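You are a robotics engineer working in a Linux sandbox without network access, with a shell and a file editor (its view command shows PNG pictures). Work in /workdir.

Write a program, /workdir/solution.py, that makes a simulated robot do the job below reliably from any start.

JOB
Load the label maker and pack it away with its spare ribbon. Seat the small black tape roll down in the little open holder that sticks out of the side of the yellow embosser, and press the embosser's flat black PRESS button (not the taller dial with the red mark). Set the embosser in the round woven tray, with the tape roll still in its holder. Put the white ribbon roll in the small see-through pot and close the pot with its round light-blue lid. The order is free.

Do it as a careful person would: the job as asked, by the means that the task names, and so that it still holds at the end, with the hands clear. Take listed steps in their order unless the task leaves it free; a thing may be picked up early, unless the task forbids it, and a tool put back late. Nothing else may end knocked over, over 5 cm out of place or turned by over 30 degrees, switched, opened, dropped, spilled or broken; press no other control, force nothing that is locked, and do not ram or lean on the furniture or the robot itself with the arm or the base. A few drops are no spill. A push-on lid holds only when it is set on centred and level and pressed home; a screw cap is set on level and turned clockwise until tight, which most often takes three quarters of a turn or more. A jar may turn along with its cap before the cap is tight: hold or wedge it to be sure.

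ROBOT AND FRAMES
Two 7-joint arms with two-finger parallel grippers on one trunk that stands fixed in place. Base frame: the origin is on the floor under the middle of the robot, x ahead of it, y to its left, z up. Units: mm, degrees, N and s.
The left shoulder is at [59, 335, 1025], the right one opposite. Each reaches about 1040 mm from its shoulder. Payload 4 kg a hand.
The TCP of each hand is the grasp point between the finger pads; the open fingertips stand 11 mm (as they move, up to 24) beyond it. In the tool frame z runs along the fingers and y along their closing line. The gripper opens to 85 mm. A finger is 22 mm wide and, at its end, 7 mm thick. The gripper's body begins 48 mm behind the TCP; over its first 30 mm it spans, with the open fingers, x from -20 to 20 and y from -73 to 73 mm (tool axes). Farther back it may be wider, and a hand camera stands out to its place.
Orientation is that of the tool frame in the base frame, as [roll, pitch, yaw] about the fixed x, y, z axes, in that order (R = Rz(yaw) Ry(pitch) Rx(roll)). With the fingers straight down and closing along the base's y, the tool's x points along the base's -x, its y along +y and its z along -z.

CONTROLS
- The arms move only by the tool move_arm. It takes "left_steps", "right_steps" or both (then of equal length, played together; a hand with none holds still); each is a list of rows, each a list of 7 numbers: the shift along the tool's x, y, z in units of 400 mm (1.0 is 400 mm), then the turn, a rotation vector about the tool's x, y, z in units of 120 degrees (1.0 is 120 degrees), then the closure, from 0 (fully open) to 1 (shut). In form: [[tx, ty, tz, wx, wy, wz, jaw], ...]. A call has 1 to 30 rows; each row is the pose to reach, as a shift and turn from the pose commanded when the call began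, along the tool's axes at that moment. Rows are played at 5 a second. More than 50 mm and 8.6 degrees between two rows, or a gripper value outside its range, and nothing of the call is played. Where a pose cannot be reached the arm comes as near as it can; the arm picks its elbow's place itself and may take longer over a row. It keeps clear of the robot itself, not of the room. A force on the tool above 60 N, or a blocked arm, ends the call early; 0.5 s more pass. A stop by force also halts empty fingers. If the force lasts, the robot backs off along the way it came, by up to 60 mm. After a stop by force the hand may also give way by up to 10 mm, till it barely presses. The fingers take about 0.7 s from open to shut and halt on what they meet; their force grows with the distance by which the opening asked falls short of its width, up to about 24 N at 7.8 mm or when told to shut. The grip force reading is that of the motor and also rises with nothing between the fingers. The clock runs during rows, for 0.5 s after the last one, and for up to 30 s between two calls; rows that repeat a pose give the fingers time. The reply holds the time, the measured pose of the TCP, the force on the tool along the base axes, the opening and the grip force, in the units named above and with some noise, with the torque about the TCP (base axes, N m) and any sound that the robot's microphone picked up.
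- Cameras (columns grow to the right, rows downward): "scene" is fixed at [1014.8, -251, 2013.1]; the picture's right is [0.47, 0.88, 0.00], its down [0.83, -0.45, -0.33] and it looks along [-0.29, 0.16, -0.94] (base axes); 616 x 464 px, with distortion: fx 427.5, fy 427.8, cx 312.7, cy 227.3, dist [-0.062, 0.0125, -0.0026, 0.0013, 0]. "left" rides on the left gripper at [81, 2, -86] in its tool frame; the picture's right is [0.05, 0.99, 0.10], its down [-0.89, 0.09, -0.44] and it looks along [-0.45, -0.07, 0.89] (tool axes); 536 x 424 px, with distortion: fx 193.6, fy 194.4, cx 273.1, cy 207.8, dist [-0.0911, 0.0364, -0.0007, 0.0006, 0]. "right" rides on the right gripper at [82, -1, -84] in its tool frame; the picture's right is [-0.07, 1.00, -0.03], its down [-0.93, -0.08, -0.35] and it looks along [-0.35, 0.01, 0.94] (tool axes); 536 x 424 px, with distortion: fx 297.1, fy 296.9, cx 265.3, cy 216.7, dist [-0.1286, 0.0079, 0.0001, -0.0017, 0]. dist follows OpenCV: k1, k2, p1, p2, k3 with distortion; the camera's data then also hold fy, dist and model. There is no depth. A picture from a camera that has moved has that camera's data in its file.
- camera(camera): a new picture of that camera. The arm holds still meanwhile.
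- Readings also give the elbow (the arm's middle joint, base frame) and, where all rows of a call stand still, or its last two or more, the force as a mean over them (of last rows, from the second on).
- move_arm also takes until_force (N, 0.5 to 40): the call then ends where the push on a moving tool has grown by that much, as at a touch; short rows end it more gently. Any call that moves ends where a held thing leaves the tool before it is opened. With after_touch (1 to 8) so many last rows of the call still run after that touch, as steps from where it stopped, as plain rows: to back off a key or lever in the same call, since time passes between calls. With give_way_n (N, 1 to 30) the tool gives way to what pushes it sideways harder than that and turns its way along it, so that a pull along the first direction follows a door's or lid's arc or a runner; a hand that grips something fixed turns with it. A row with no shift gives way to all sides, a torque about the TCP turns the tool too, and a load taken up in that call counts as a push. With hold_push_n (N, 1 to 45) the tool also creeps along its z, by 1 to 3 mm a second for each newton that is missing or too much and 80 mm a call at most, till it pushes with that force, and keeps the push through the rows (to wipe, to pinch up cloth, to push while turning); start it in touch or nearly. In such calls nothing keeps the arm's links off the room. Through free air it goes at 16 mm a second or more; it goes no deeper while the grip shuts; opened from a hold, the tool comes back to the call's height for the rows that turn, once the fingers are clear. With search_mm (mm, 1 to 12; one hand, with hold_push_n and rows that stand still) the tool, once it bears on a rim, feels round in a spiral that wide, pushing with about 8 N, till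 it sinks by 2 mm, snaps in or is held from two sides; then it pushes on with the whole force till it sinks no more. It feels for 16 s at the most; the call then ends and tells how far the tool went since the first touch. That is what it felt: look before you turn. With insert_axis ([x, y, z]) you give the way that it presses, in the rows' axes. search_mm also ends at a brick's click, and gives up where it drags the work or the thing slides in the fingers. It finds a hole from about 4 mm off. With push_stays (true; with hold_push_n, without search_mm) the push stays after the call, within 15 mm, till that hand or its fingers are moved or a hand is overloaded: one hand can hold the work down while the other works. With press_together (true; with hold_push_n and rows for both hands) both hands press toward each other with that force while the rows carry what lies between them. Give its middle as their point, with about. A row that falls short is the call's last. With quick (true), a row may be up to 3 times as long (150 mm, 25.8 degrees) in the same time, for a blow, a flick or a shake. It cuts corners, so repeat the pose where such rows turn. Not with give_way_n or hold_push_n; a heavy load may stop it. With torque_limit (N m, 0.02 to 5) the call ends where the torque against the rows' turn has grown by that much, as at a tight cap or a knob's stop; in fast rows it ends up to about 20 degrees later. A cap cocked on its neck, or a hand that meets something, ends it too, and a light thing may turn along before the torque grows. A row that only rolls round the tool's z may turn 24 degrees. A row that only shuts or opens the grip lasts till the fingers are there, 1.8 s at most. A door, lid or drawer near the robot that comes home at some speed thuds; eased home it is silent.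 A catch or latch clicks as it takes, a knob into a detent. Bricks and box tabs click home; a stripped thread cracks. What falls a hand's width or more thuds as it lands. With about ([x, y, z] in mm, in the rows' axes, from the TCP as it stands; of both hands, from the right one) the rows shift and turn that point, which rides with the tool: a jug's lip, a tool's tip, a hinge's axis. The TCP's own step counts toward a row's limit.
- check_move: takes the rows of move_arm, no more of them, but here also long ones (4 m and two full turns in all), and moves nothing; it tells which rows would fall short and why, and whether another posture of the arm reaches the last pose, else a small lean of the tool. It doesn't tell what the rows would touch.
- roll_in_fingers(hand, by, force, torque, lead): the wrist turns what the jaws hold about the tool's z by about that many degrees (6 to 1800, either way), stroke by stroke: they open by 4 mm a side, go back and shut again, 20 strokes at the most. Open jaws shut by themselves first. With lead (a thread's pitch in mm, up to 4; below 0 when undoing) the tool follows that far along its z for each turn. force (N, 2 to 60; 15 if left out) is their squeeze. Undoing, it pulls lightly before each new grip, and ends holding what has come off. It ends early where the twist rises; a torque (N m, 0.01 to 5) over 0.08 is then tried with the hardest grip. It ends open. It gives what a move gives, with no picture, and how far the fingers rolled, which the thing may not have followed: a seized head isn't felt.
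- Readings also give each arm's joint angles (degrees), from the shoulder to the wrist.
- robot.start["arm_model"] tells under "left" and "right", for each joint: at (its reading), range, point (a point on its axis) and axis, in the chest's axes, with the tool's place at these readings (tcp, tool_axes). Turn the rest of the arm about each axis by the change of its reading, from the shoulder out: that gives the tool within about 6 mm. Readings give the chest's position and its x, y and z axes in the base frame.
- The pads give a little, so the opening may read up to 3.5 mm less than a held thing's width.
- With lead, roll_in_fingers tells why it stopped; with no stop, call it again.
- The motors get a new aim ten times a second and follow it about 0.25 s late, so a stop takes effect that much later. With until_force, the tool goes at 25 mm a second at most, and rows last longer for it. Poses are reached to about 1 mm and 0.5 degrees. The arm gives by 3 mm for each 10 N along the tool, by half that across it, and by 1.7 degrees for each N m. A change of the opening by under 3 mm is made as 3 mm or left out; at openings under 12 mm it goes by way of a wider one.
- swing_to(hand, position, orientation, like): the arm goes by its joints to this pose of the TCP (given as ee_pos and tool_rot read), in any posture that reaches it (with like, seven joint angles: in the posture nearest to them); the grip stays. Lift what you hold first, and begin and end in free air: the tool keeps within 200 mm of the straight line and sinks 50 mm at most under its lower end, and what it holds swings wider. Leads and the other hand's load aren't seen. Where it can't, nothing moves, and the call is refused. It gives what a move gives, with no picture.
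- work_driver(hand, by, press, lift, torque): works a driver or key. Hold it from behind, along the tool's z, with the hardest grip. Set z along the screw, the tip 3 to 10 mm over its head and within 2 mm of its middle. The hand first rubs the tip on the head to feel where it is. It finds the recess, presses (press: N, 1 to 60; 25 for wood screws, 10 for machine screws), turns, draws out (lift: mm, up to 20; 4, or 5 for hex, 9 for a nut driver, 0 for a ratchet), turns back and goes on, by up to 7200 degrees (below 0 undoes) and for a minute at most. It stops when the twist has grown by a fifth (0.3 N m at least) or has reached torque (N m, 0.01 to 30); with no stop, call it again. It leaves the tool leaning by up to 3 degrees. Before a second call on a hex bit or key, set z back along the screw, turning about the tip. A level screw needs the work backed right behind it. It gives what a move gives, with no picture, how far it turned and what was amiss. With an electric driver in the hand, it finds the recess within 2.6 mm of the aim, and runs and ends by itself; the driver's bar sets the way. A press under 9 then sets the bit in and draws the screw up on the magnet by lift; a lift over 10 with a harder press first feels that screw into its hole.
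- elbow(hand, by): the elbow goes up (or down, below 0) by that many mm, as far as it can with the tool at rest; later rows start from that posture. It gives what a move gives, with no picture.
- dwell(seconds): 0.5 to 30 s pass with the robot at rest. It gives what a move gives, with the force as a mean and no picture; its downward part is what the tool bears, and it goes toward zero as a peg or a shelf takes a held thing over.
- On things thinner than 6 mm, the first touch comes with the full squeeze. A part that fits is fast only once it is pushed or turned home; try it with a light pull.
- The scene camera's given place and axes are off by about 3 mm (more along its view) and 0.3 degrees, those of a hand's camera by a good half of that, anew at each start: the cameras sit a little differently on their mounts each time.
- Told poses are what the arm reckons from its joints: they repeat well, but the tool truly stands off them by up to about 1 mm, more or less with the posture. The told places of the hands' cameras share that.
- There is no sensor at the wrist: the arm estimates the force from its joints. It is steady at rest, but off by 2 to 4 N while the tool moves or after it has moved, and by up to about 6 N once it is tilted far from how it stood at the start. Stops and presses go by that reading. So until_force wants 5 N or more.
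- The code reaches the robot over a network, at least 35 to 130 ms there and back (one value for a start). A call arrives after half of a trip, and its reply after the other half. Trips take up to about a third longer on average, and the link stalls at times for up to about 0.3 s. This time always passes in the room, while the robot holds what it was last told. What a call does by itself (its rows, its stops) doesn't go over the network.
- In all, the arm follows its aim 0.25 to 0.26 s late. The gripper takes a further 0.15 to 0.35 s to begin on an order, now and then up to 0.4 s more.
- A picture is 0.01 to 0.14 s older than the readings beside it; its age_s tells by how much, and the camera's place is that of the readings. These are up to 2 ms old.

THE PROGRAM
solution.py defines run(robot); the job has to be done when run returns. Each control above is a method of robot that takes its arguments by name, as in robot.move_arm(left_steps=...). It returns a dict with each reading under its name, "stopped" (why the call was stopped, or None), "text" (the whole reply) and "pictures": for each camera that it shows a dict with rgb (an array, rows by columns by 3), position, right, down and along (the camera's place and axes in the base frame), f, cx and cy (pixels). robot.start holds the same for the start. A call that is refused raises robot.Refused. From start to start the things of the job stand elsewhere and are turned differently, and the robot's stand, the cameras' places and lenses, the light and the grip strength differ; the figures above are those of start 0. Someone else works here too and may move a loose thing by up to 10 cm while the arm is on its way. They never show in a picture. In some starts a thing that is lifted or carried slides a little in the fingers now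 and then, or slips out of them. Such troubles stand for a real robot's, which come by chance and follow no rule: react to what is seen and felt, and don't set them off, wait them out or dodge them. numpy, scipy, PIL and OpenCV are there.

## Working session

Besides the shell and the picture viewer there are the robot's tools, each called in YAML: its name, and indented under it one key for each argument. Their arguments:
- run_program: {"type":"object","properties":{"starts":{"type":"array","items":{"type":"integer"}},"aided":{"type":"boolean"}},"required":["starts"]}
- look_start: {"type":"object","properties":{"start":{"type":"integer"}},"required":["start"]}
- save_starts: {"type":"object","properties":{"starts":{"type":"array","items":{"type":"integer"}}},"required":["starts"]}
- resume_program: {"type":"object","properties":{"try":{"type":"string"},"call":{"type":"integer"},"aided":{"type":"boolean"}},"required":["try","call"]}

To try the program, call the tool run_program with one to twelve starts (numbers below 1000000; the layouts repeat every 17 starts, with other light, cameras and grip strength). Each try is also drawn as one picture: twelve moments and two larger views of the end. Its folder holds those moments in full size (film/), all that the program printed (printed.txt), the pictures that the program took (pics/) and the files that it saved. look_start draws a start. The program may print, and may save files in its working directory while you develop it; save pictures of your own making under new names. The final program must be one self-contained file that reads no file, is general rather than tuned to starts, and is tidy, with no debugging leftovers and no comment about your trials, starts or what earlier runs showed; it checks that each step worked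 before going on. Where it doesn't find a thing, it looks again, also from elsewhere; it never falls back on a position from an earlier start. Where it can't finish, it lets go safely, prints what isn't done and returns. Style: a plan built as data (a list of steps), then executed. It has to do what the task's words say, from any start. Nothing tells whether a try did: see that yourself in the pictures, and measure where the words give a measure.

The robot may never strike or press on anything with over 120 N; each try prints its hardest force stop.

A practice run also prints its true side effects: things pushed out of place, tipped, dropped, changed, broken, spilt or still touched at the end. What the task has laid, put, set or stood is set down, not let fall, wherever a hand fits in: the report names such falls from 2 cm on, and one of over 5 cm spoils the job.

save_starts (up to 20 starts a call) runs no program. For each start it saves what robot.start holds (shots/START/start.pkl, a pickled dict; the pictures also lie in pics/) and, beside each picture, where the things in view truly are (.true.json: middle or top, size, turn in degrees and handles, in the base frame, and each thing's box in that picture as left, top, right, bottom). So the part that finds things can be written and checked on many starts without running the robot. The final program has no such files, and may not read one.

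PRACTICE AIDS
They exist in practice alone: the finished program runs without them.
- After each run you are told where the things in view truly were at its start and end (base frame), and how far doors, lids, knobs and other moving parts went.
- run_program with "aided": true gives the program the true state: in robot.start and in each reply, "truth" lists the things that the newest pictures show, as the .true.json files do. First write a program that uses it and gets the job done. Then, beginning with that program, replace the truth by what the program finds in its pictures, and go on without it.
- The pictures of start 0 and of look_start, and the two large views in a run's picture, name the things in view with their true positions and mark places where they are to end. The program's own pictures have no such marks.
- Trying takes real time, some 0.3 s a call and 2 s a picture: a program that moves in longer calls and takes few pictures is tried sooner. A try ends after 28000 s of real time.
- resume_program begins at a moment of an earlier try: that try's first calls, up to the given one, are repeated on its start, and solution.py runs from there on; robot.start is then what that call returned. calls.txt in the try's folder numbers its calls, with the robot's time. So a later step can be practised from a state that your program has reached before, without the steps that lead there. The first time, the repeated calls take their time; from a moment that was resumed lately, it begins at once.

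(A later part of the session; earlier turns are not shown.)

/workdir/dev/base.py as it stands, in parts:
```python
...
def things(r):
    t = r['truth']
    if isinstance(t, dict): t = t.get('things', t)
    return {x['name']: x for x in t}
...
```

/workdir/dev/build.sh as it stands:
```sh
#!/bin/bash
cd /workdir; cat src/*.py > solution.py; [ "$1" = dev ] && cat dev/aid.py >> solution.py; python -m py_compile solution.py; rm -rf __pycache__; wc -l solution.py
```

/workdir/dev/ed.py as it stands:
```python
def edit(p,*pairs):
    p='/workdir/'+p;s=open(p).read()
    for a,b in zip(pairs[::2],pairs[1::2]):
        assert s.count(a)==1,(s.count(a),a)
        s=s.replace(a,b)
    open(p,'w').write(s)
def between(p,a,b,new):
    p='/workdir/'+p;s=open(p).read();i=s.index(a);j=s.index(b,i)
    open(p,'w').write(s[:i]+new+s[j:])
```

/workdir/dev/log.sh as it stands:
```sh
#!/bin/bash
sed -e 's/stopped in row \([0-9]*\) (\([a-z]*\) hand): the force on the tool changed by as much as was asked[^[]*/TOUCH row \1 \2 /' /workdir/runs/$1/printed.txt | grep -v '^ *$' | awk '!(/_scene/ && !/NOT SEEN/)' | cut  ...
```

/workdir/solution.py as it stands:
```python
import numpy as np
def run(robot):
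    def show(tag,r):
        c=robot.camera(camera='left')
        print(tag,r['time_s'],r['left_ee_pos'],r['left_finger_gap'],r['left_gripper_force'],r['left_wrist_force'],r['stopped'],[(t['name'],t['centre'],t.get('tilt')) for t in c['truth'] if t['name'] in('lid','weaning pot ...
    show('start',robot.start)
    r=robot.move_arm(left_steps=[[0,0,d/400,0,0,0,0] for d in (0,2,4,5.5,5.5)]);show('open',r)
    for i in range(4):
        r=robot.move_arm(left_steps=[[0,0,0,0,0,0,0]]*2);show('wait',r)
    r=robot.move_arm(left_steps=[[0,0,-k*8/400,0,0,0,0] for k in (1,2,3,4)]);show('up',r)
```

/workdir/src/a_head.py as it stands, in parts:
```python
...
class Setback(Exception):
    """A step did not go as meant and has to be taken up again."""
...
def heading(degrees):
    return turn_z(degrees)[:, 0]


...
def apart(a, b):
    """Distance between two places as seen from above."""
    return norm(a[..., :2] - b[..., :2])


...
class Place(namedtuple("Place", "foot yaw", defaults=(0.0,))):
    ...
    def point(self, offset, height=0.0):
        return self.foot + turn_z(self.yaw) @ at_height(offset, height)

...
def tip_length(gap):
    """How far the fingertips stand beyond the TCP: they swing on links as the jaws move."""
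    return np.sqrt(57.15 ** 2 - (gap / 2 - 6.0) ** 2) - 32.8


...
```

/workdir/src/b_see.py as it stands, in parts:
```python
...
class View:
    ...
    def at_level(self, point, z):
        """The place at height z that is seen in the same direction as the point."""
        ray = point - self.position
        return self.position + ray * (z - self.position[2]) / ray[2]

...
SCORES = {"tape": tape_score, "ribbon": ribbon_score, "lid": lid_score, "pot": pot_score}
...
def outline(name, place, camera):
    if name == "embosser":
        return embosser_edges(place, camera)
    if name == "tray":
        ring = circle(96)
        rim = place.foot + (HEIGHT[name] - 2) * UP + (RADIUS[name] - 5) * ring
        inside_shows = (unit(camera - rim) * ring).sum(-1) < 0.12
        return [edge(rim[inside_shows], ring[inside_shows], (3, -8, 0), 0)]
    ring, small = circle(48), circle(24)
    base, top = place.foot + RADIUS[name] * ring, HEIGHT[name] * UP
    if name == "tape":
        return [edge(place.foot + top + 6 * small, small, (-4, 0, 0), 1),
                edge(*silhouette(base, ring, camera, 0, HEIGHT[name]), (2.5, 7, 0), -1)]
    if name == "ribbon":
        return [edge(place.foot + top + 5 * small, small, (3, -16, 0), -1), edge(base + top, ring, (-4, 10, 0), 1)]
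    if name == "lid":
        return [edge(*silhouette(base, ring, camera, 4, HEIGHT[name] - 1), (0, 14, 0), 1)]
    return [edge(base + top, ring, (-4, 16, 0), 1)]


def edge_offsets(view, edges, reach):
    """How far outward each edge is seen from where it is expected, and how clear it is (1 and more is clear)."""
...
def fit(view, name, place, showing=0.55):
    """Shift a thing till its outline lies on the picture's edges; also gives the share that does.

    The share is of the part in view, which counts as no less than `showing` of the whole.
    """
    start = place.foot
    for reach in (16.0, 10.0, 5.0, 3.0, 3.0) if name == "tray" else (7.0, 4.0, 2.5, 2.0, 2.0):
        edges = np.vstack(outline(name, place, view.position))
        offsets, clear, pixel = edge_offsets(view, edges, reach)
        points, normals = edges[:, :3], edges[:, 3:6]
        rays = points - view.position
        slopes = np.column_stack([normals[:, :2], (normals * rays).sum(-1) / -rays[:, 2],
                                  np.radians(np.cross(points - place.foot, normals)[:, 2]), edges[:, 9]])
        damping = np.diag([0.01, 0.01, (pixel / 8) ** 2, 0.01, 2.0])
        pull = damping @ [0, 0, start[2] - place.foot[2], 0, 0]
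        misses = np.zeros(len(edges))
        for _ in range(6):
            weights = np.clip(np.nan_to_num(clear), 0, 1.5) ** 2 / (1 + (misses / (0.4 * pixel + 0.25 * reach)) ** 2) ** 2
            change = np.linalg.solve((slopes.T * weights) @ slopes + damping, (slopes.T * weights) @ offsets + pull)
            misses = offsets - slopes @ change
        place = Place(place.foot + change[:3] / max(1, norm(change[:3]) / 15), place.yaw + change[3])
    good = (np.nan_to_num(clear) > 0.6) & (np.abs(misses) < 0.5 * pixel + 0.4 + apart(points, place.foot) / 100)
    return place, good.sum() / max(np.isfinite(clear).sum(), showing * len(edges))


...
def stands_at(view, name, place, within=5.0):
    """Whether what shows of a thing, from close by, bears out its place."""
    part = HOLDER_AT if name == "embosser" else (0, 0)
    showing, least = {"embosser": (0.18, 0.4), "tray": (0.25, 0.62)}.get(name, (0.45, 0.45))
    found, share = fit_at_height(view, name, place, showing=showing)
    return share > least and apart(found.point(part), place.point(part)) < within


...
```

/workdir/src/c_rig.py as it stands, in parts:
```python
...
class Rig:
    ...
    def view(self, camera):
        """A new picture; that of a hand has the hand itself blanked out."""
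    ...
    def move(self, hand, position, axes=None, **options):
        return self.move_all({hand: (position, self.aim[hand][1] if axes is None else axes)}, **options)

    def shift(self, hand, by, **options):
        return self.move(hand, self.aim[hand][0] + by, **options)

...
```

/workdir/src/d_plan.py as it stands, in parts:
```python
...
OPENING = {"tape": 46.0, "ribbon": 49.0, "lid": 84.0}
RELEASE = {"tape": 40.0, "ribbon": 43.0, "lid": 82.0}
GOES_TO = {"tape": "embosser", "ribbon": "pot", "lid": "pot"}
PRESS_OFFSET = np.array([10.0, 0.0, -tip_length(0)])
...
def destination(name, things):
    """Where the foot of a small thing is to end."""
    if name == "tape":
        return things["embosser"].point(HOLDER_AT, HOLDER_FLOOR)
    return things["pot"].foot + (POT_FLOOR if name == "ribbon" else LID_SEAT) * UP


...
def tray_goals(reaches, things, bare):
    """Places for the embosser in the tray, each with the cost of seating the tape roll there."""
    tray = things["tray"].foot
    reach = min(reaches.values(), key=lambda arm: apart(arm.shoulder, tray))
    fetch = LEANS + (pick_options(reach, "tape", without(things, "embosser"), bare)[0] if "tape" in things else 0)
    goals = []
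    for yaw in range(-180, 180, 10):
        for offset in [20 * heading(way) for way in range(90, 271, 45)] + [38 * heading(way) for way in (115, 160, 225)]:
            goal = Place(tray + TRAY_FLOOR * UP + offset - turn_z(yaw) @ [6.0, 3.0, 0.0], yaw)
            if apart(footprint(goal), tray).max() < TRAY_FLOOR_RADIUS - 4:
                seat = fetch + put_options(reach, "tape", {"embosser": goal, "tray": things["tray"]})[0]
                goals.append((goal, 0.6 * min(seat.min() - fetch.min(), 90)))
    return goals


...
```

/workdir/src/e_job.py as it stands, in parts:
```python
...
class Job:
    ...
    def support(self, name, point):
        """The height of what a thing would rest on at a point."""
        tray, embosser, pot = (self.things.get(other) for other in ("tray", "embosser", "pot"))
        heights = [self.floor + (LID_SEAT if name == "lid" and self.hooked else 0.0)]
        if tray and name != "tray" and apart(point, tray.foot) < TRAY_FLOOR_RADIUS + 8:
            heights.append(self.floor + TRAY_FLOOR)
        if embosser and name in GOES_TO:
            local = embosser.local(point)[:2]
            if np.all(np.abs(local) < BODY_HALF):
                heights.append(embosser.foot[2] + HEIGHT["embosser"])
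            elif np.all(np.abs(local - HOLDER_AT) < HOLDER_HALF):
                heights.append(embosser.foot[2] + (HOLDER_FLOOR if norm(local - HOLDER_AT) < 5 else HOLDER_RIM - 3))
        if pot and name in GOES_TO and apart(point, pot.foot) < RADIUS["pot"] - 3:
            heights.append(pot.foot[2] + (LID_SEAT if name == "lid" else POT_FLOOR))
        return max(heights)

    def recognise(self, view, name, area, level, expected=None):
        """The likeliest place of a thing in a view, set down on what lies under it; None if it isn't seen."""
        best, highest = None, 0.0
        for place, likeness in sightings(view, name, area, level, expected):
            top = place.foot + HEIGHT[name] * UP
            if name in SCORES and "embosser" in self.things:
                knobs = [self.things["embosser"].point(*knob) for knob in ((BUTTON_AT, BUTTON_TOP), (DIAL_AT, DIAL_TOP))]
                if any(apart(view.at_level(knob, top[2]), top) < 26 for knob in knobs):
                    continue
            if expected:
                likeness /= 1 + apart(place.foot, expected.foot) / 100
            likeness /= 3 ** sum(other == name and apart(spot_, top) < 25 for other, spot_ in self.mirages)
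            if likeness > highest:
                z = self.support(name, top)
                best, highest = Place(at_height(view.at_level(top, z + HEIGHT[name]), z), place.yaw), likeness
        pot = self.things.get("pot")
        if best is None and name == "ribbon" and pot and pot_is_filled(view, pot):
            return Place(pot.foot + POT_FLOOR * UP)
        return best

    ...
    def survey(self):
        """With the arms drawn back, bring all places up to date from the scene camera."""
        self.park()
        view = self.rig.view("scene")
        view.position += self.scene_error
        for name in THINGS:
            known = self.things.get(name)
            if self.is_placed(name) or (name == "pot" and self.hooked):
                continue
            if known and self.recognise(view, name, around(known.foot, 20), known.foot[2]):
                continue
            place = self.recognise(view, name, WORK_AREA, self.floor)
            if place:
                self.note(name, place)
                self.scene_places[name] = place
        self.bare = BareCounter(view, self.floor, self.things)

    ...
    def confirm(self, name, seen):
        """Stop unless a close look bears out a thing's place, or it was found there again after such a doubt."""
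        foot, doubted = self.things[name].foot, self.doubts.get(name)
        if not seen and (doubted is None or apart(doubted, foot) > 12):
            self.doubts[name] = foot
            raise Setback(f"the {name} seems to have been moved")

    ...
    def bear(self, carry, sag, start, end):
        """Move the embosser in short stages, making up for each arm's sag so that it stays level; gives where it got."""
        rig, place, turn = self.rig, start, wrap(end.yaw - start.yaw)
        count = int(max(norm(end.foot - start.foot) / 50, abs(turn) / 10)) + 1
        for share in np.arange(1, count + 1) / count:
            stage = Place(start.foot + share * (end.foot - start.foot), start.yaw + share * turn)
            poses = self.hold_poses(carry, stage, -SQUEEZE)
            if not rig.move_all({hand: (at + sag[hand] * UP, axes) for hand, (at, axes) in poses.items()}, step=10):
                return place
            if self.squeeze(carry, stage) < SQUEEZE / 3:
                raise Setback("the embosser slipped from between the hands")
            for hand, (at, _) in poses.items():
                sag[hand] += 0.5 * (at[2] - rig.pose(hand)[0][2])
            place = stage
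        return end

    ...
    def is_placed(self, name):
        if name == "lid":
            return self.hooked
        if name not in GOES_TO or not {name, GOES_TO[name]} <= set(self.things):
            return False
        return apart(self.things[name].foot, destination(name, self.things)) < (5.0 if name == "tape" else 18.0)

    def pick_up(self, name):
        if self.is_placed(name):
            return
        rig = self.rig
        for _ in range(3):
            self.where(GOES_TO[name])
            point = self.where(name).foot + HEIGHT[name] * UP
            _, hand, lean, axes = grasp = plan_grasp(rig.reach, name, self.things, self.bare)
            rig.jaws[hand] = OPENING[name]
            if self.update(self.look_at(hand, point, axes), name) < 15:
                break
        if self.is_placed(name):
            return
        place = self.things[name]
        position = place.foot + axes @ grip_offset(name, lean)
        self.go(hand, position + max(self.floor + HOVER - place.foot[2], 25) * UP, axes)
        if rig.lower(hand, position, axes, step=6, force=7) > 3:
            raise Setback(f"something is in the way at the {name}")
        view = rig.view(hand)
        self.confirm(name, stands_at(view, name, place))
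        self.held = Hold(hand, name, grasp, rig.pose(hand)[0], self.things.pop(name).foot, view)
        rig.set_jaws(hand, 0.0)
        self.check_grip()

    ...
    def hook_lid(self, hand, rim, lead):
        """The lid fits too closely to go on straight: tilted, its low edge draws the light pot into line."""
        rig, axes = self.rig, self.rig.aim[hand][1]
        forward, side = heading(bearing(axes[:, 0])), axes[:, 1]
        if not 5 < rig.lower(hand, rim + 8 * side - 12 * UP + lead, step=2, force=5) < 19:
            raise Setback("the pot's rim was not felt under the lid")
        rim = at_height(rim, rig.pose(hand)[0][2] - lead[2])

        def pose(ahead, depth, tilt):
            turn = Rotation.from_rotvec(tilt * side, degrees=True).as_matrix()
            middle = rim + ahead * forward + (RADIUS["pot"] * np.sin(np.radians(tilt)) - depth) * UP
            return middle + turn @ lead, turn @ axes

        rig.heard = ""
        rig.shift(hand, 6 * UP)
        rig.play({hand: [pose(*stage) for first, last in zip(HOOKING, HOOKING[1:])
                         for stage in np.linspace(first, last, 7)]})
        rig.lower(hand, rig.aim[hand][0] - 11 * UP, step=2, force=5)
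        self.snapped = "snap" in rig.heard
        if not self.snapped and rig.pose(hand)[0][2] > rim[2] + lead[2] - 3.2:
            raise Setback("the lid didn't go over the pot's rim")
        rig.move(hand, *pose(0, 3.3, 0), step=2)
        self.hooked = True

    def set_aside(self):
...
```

```bash
cd /workdir/dev && python - <<'E'
from ed import edit
edit('src/d_plan.py','"lid": 82.0}','"lid": 85.0}',
'''GOES_TO = {''','''PLACED_WITHIN = {"tape": 5.0, "ribbon": 18.0, "lid": 28.0}
GOES_TO = {''',
'''    goals = []
    for yaw in range(-180, 180, 10):
        for offset in [20 * heading(way) for way in range(90, 271, 45)] + [38 * heading(way) for way in (115, 160, 225)]:
''','''    offsets = [20 * heading(way) for way in range(90, 271, 45)] + [38 * heading(way) for way in (115, 160, 225)]
    goals = []
    for yaw in range(-180, 180, 10):
        for offset in offsets:
''')
edit('src/b_see.py','''            weights = np.clip(np.nan_to_num(clear), 0, 1.5) ** 2 / (1 + (misses / (0.4 * pixel + 0.25 * reach)) ** 2) ** 2
''','''            stray = misses / (0.4 * pixel + 0.25 * reach)
            weights = (np.clip(np.nan_to_num(clear), 0, 1.5) / (1 + stray ** 2)) ** 2
''')
edit('src/e_job.py',
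'''        self.confirm(name, stands_at(view, name, place))
        self.held =''','''        if not stands_at(view, name, place):
            raise Setback(f"the {name} is not between the fingers")
        self.hooked = False
        self.held =''',
'''        self.snapped = "snap" in rig.heard
        if not self.snapped and rig.pose(hand)[0][2] > rim[2] + lead[2] - 3.2:
            raise Setback("the lid didn't go over the pot's rim")
        rig.move(hand, *pose(0, 3.3, 0), step=2)
        self.hooked = True
''','''        if "snap" not in rig.heard and rig.pose(hand)[0][2] > rim[2] + lead[2] - 3.2:
            raise Setback("the lid didn't go over the pot's rim")
        rig.move(hand, *pose(0, 3.3, 0), step=2)
        rig.jaws[hand] = RELEASE["lid"]
        drawn_back = tip_length(2 * RADIUS["lid"]) - tip_length(RELEASE["lid"])
        rig.shift(hand, -drawn_back * UP, step=1.5, hold=22)  # the tips may cling to the lid for a while
        self.hooked, self.snapped = True, "snap" in rig.heard
''',
'''        heights = [self.floor + (LID_SEAT if name == "lid" and self.hooked else 0.0)]
        if tray and name != "tray" and apart(point, tray.foot) < TRAY_FLOOR_RADIUS + 8:
            heights.append(self.floor + TRAY_FLOOR)
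''','''        heights = [self.floor]
        if tray and name != "tray" and apart(point, tray.foot) < RADIUS["tray"]:
            on_rim = name in GOES_TO and apart(point, tray.foot) > TRAY_FLOOR_RADIUS + 5
            heights.append(self.floor + (HEIGHT["tray"] if on_rim else TRAY_FLOOR))
''',
'''            if self.is_placed(name) or (name == "pot" and self.hooked):''','''            if self.is_placed("lid" if name == "pot" else name):''',
'''        if name == "lid":
            return self.hooked
        if name not in GOES_TO or not {name, GOES_TO[name]} <= set(self.things):
            return False
        return apart(self.things[name].foot, destination(name, self.things)) < (5.0 if name == "tape" else 18.0)
''','''        if name not in GOES_TO or not {name, GOES_TO[name]} <= set(self.things):
            return False
        near = apart(self.things[name].foot, destination(name, self.things)) < PLACED_WITHIN[name]
        return near and (name != "lid" or self.hooked)
''',
'''            if name in SCORES and "embosser" in self.things:
                knobs = [self.things["embosser"].point(*knob) for knob in ((BUTTON_AT, BUTTON_TOP), (DIAL_AT, DIAL_TOP))]
                if any(apart(view.at_level(knob, top[2]), top) < 26 for knob in knobs):
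                    continue
''','''            if any(apart(view.at_level(knob, top[2]), top) < 26 for knob in knobs):
                continue
''',
'''        best, highest = None, 0.0
''','''        best, highest = None, 0.0
        embosser = self.things.get("embosser") if name in SCORES else None
        knobs = [embosser.point(BUTTON_AT, BUTTON_TOP), embosser.point(DIAL_AT, DIAL_TOP)] if embosser else []
''',
'''"""Move the embosser in short stages, making up for each arm's sag so that it stays level; gives where it got."""''',
'''"""Move the embosser in stages, making up for each arm's sag so that it stays level; gives where it got."""''',
'apart(spot_, top) < 25 for other, spot_ in','apart(foot, top) < 25 for other, foot in')
E
cd ..; awk 'length>120{print FILENAME": "FNR": "length}' src/*.py; dev/build.sh dev
```

```text
1555 solution.py
```

```bash
cd /workdir/dev && python - <<'E'
from ed import edit
edit('src/e_job.py','''        self.hooked = False
        self.held =''','''        self.hooked = self.hooked and name != "lid"
        self.held =''')
E
cd ..; dev/build.sh dev
```

```text
1555 solution.py
```

run_program:
  starts: [102]
  aided: false

```text
start 102: the program ran to its end; ended at 238 s after 138 calls; force stops 0; side effects: none; picture: runs/041_start102/film.png
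truly, at the start (base frame, mm): embossing tape roll middle [639.0, -203.0, 910.0], turned 17.0 degrees; tape embosser tape bay top [825.0, -166.0, 913.0], turned -105.0 degrees; tape embosser press button middle [866.0, -108.0, 953.0], slid to -0.0 (shut 0.0, open 3.0); tape embosser middle [817.0, -118.0, 927.0], turned -105.0 degrees; seagrass tray middle [725.0, -442.0, 928.0], turned -8.0 degrees; ribbon roll middle [641.0, -70.0, 914.0], turned 81.0 degrees; weaning pot middle [815.0, 263.0, 928.0], turned 95.0 degrees
truly, at the end (base frame, mm): embossing tape roll middle [700.0, -503.0, 926.0], turned 82.0 degrees; tape embosser tape bay top [699.0, -504.0, 919.0], turned -110.0 degrees; tape embosser press button middle [746.0, -451.0, 959.0], slid to -0.0 (shut 0.0, open 3.0); tape embosser middle [696.0, -456.0, 933.0], turned -110.0 degrees; seagrass tray middle [725.0, -442.0, 928.0], turned -8.0 degrees; weaning pot middle [816.0, 263.0, 928.0], turned 93.0 degrees; tape embosser size wheel middle [671.0, -423.0, 966.0], turned to 0.0 degrees (shut 0.0, open 180.0); stained shirt middle [738.0, 490.0, 917.0], turned -92.0 degrees; stain brush middle [722.0, 342.0, 921.0], turned 13.0 degrees
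truly, parts that move: tape embosser press button slides from 0 (shut) to 3 (open) mm: -0 at the start, -0 to 3 on the way, -0 at the end; tape embosser size wheel turns from 0 (shut) to 180 (open) degrees: 0 at the start, 0 to 0 on the way, 0 at the end; sorting island colours bin turns from 0 (shut) to 38 (open) degrees: -0 at the start, -0 to -0 on the way, -0 at the end
```

View /workdir/runs/041_start102/film.png

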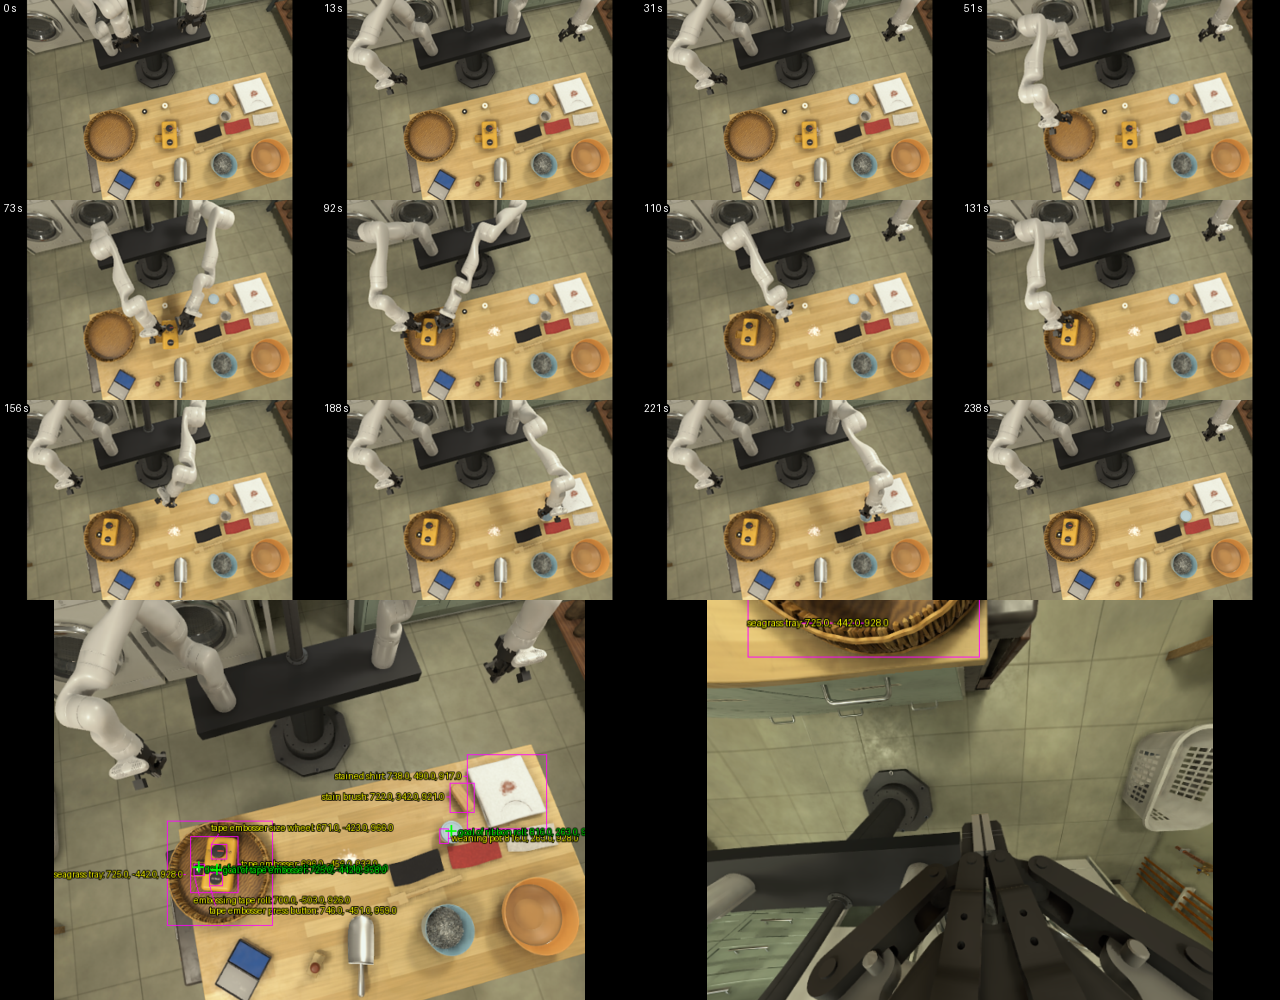

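```bash
cd /workdir && tail -42 runs/041_start102/printed.txt | cut -c1-200; cat dev/sum.sh
```

```text
    lower short 0.0 give [-0.4  0.6 -0.3]
    089_left held lean 18 gap 34.9 drift [ 0.3 -0.6  0. ] offset [  7.7  -0.1 -35.7]
    089_left stands_at pot [ 0.1 -0.3  0. ] 1.00
    lower short 0.0 give [0.  0.5 0. ]
    095_left pot [816.5 262.7 903.9] -0.0 like 1.50
    095_left stands_at pot [0. 0. 0.] 1.00
    095_left ribbon [816.5 262.7 907.9] 0.0 like 0.00
#95 t170.0 pick_up lid
    097_left lid [689.1 240.5 903.9] 0.0 like 1.50
    lower short 0.0 give [-0.2  0.1  0. ]
    100_left stands_at lid [-0.3 -0.4  0. ] 1.00
#101 t179.4 put_in_place lid
    104_left held lean 18 gap 70.6 drift [0. 0. 0.] offset [  5.6   0.1 -20.6]
    104_left pot [816.2 262.7 903.9] 0.0 like 1.50
    lower short 0.0 give [-0.3  0.6 -0.1]
    107_left held lean 18 gap 70.6 drift [0. 0. 0.] offset [  5.6   0.1 -20.6]
    107_left stands_at pot [-0.1 -0.1  0. ] 1.00
    #109 t190.1 stopped in row 10 (left hand): the force on the tool changed by as much as was asked; the commanded pose now lies on the row's lin [] [([814.7, 258.5, 972.8], [-1.0, -0.1, 1.1], 70.6)]
    #110 t191.5 stopped in row 4 (left hand): the force on the tool changed by as much as was asked; the commanded pose now lies on the row's line [] [([814.9, 259.4, 972.9], [-0.5, 0.7, 1.3], 70.6)]
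    lower short 12.4 give [0. 0. 0.]
    #113 t199.9 stopped in row 4 (left hand): the force on the tool changed by as much as was asked; the commanded pose now lies on the row's line [] [([824.7, 261.0, 968.6], [-0.4, 0.6, 0.4], 70.6)]
    #114 t201.4 stopped in row 4 (left hand): the force on the tool changed by as much as was asked; the commanded pose now lies on the row's line [] [([824.7, 261.1, 968.6], [0.2, 0.9, 0.5], 70.6)]
    lower short 10.0 give [0. 0. 0.]
    120_left lid [816.6 262.7 946.9] 0.0 like 1.46
#120 t212.3 press lid snap
    122_left lid [816.2 262.4 946.9] 0.0 like 1.50
    lower short 0.0 give [ 0.1 -0.  -0.5]
    #133 t229.6  ['heard: snap'] [([818.9, 262.4, 980.9], [-3.8, 0.2, 26.6], 0.0)]
#137 t237.4 survey
    138_scene tray [ 726.  -444.   903.9] -0.0 like 1.02
    138_scene embosser [ 704.8 -436.4  909.2] -110.8 like 0.90
Done: the arms are ready
Done: the counter's height is known
Done: the left camera is trued up
Done: the right camera is trued up
Done: the embosser stands in the tray
Done: the tape roll sits in its holder
Done: the PRESS button has been pressed
Done: the ribbon roll lies in the pot
Done: the pot is closed with its lid
calls 138
                                                                                                                                                                                                        
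#!/bin/bash
for d in /workdir/runs/$1_start*; do r=$(basename $d); echo "== $r $(grep -c 'swing home' $d/printed.txt) swings"; /workdir/dev/log.sh $r | grep -E "Setback|Not done|CRASH|reach|blocked|thud|left the|slid|DROP|now.*tilt [0-9][0-9]" | cut -c1-200; done
```

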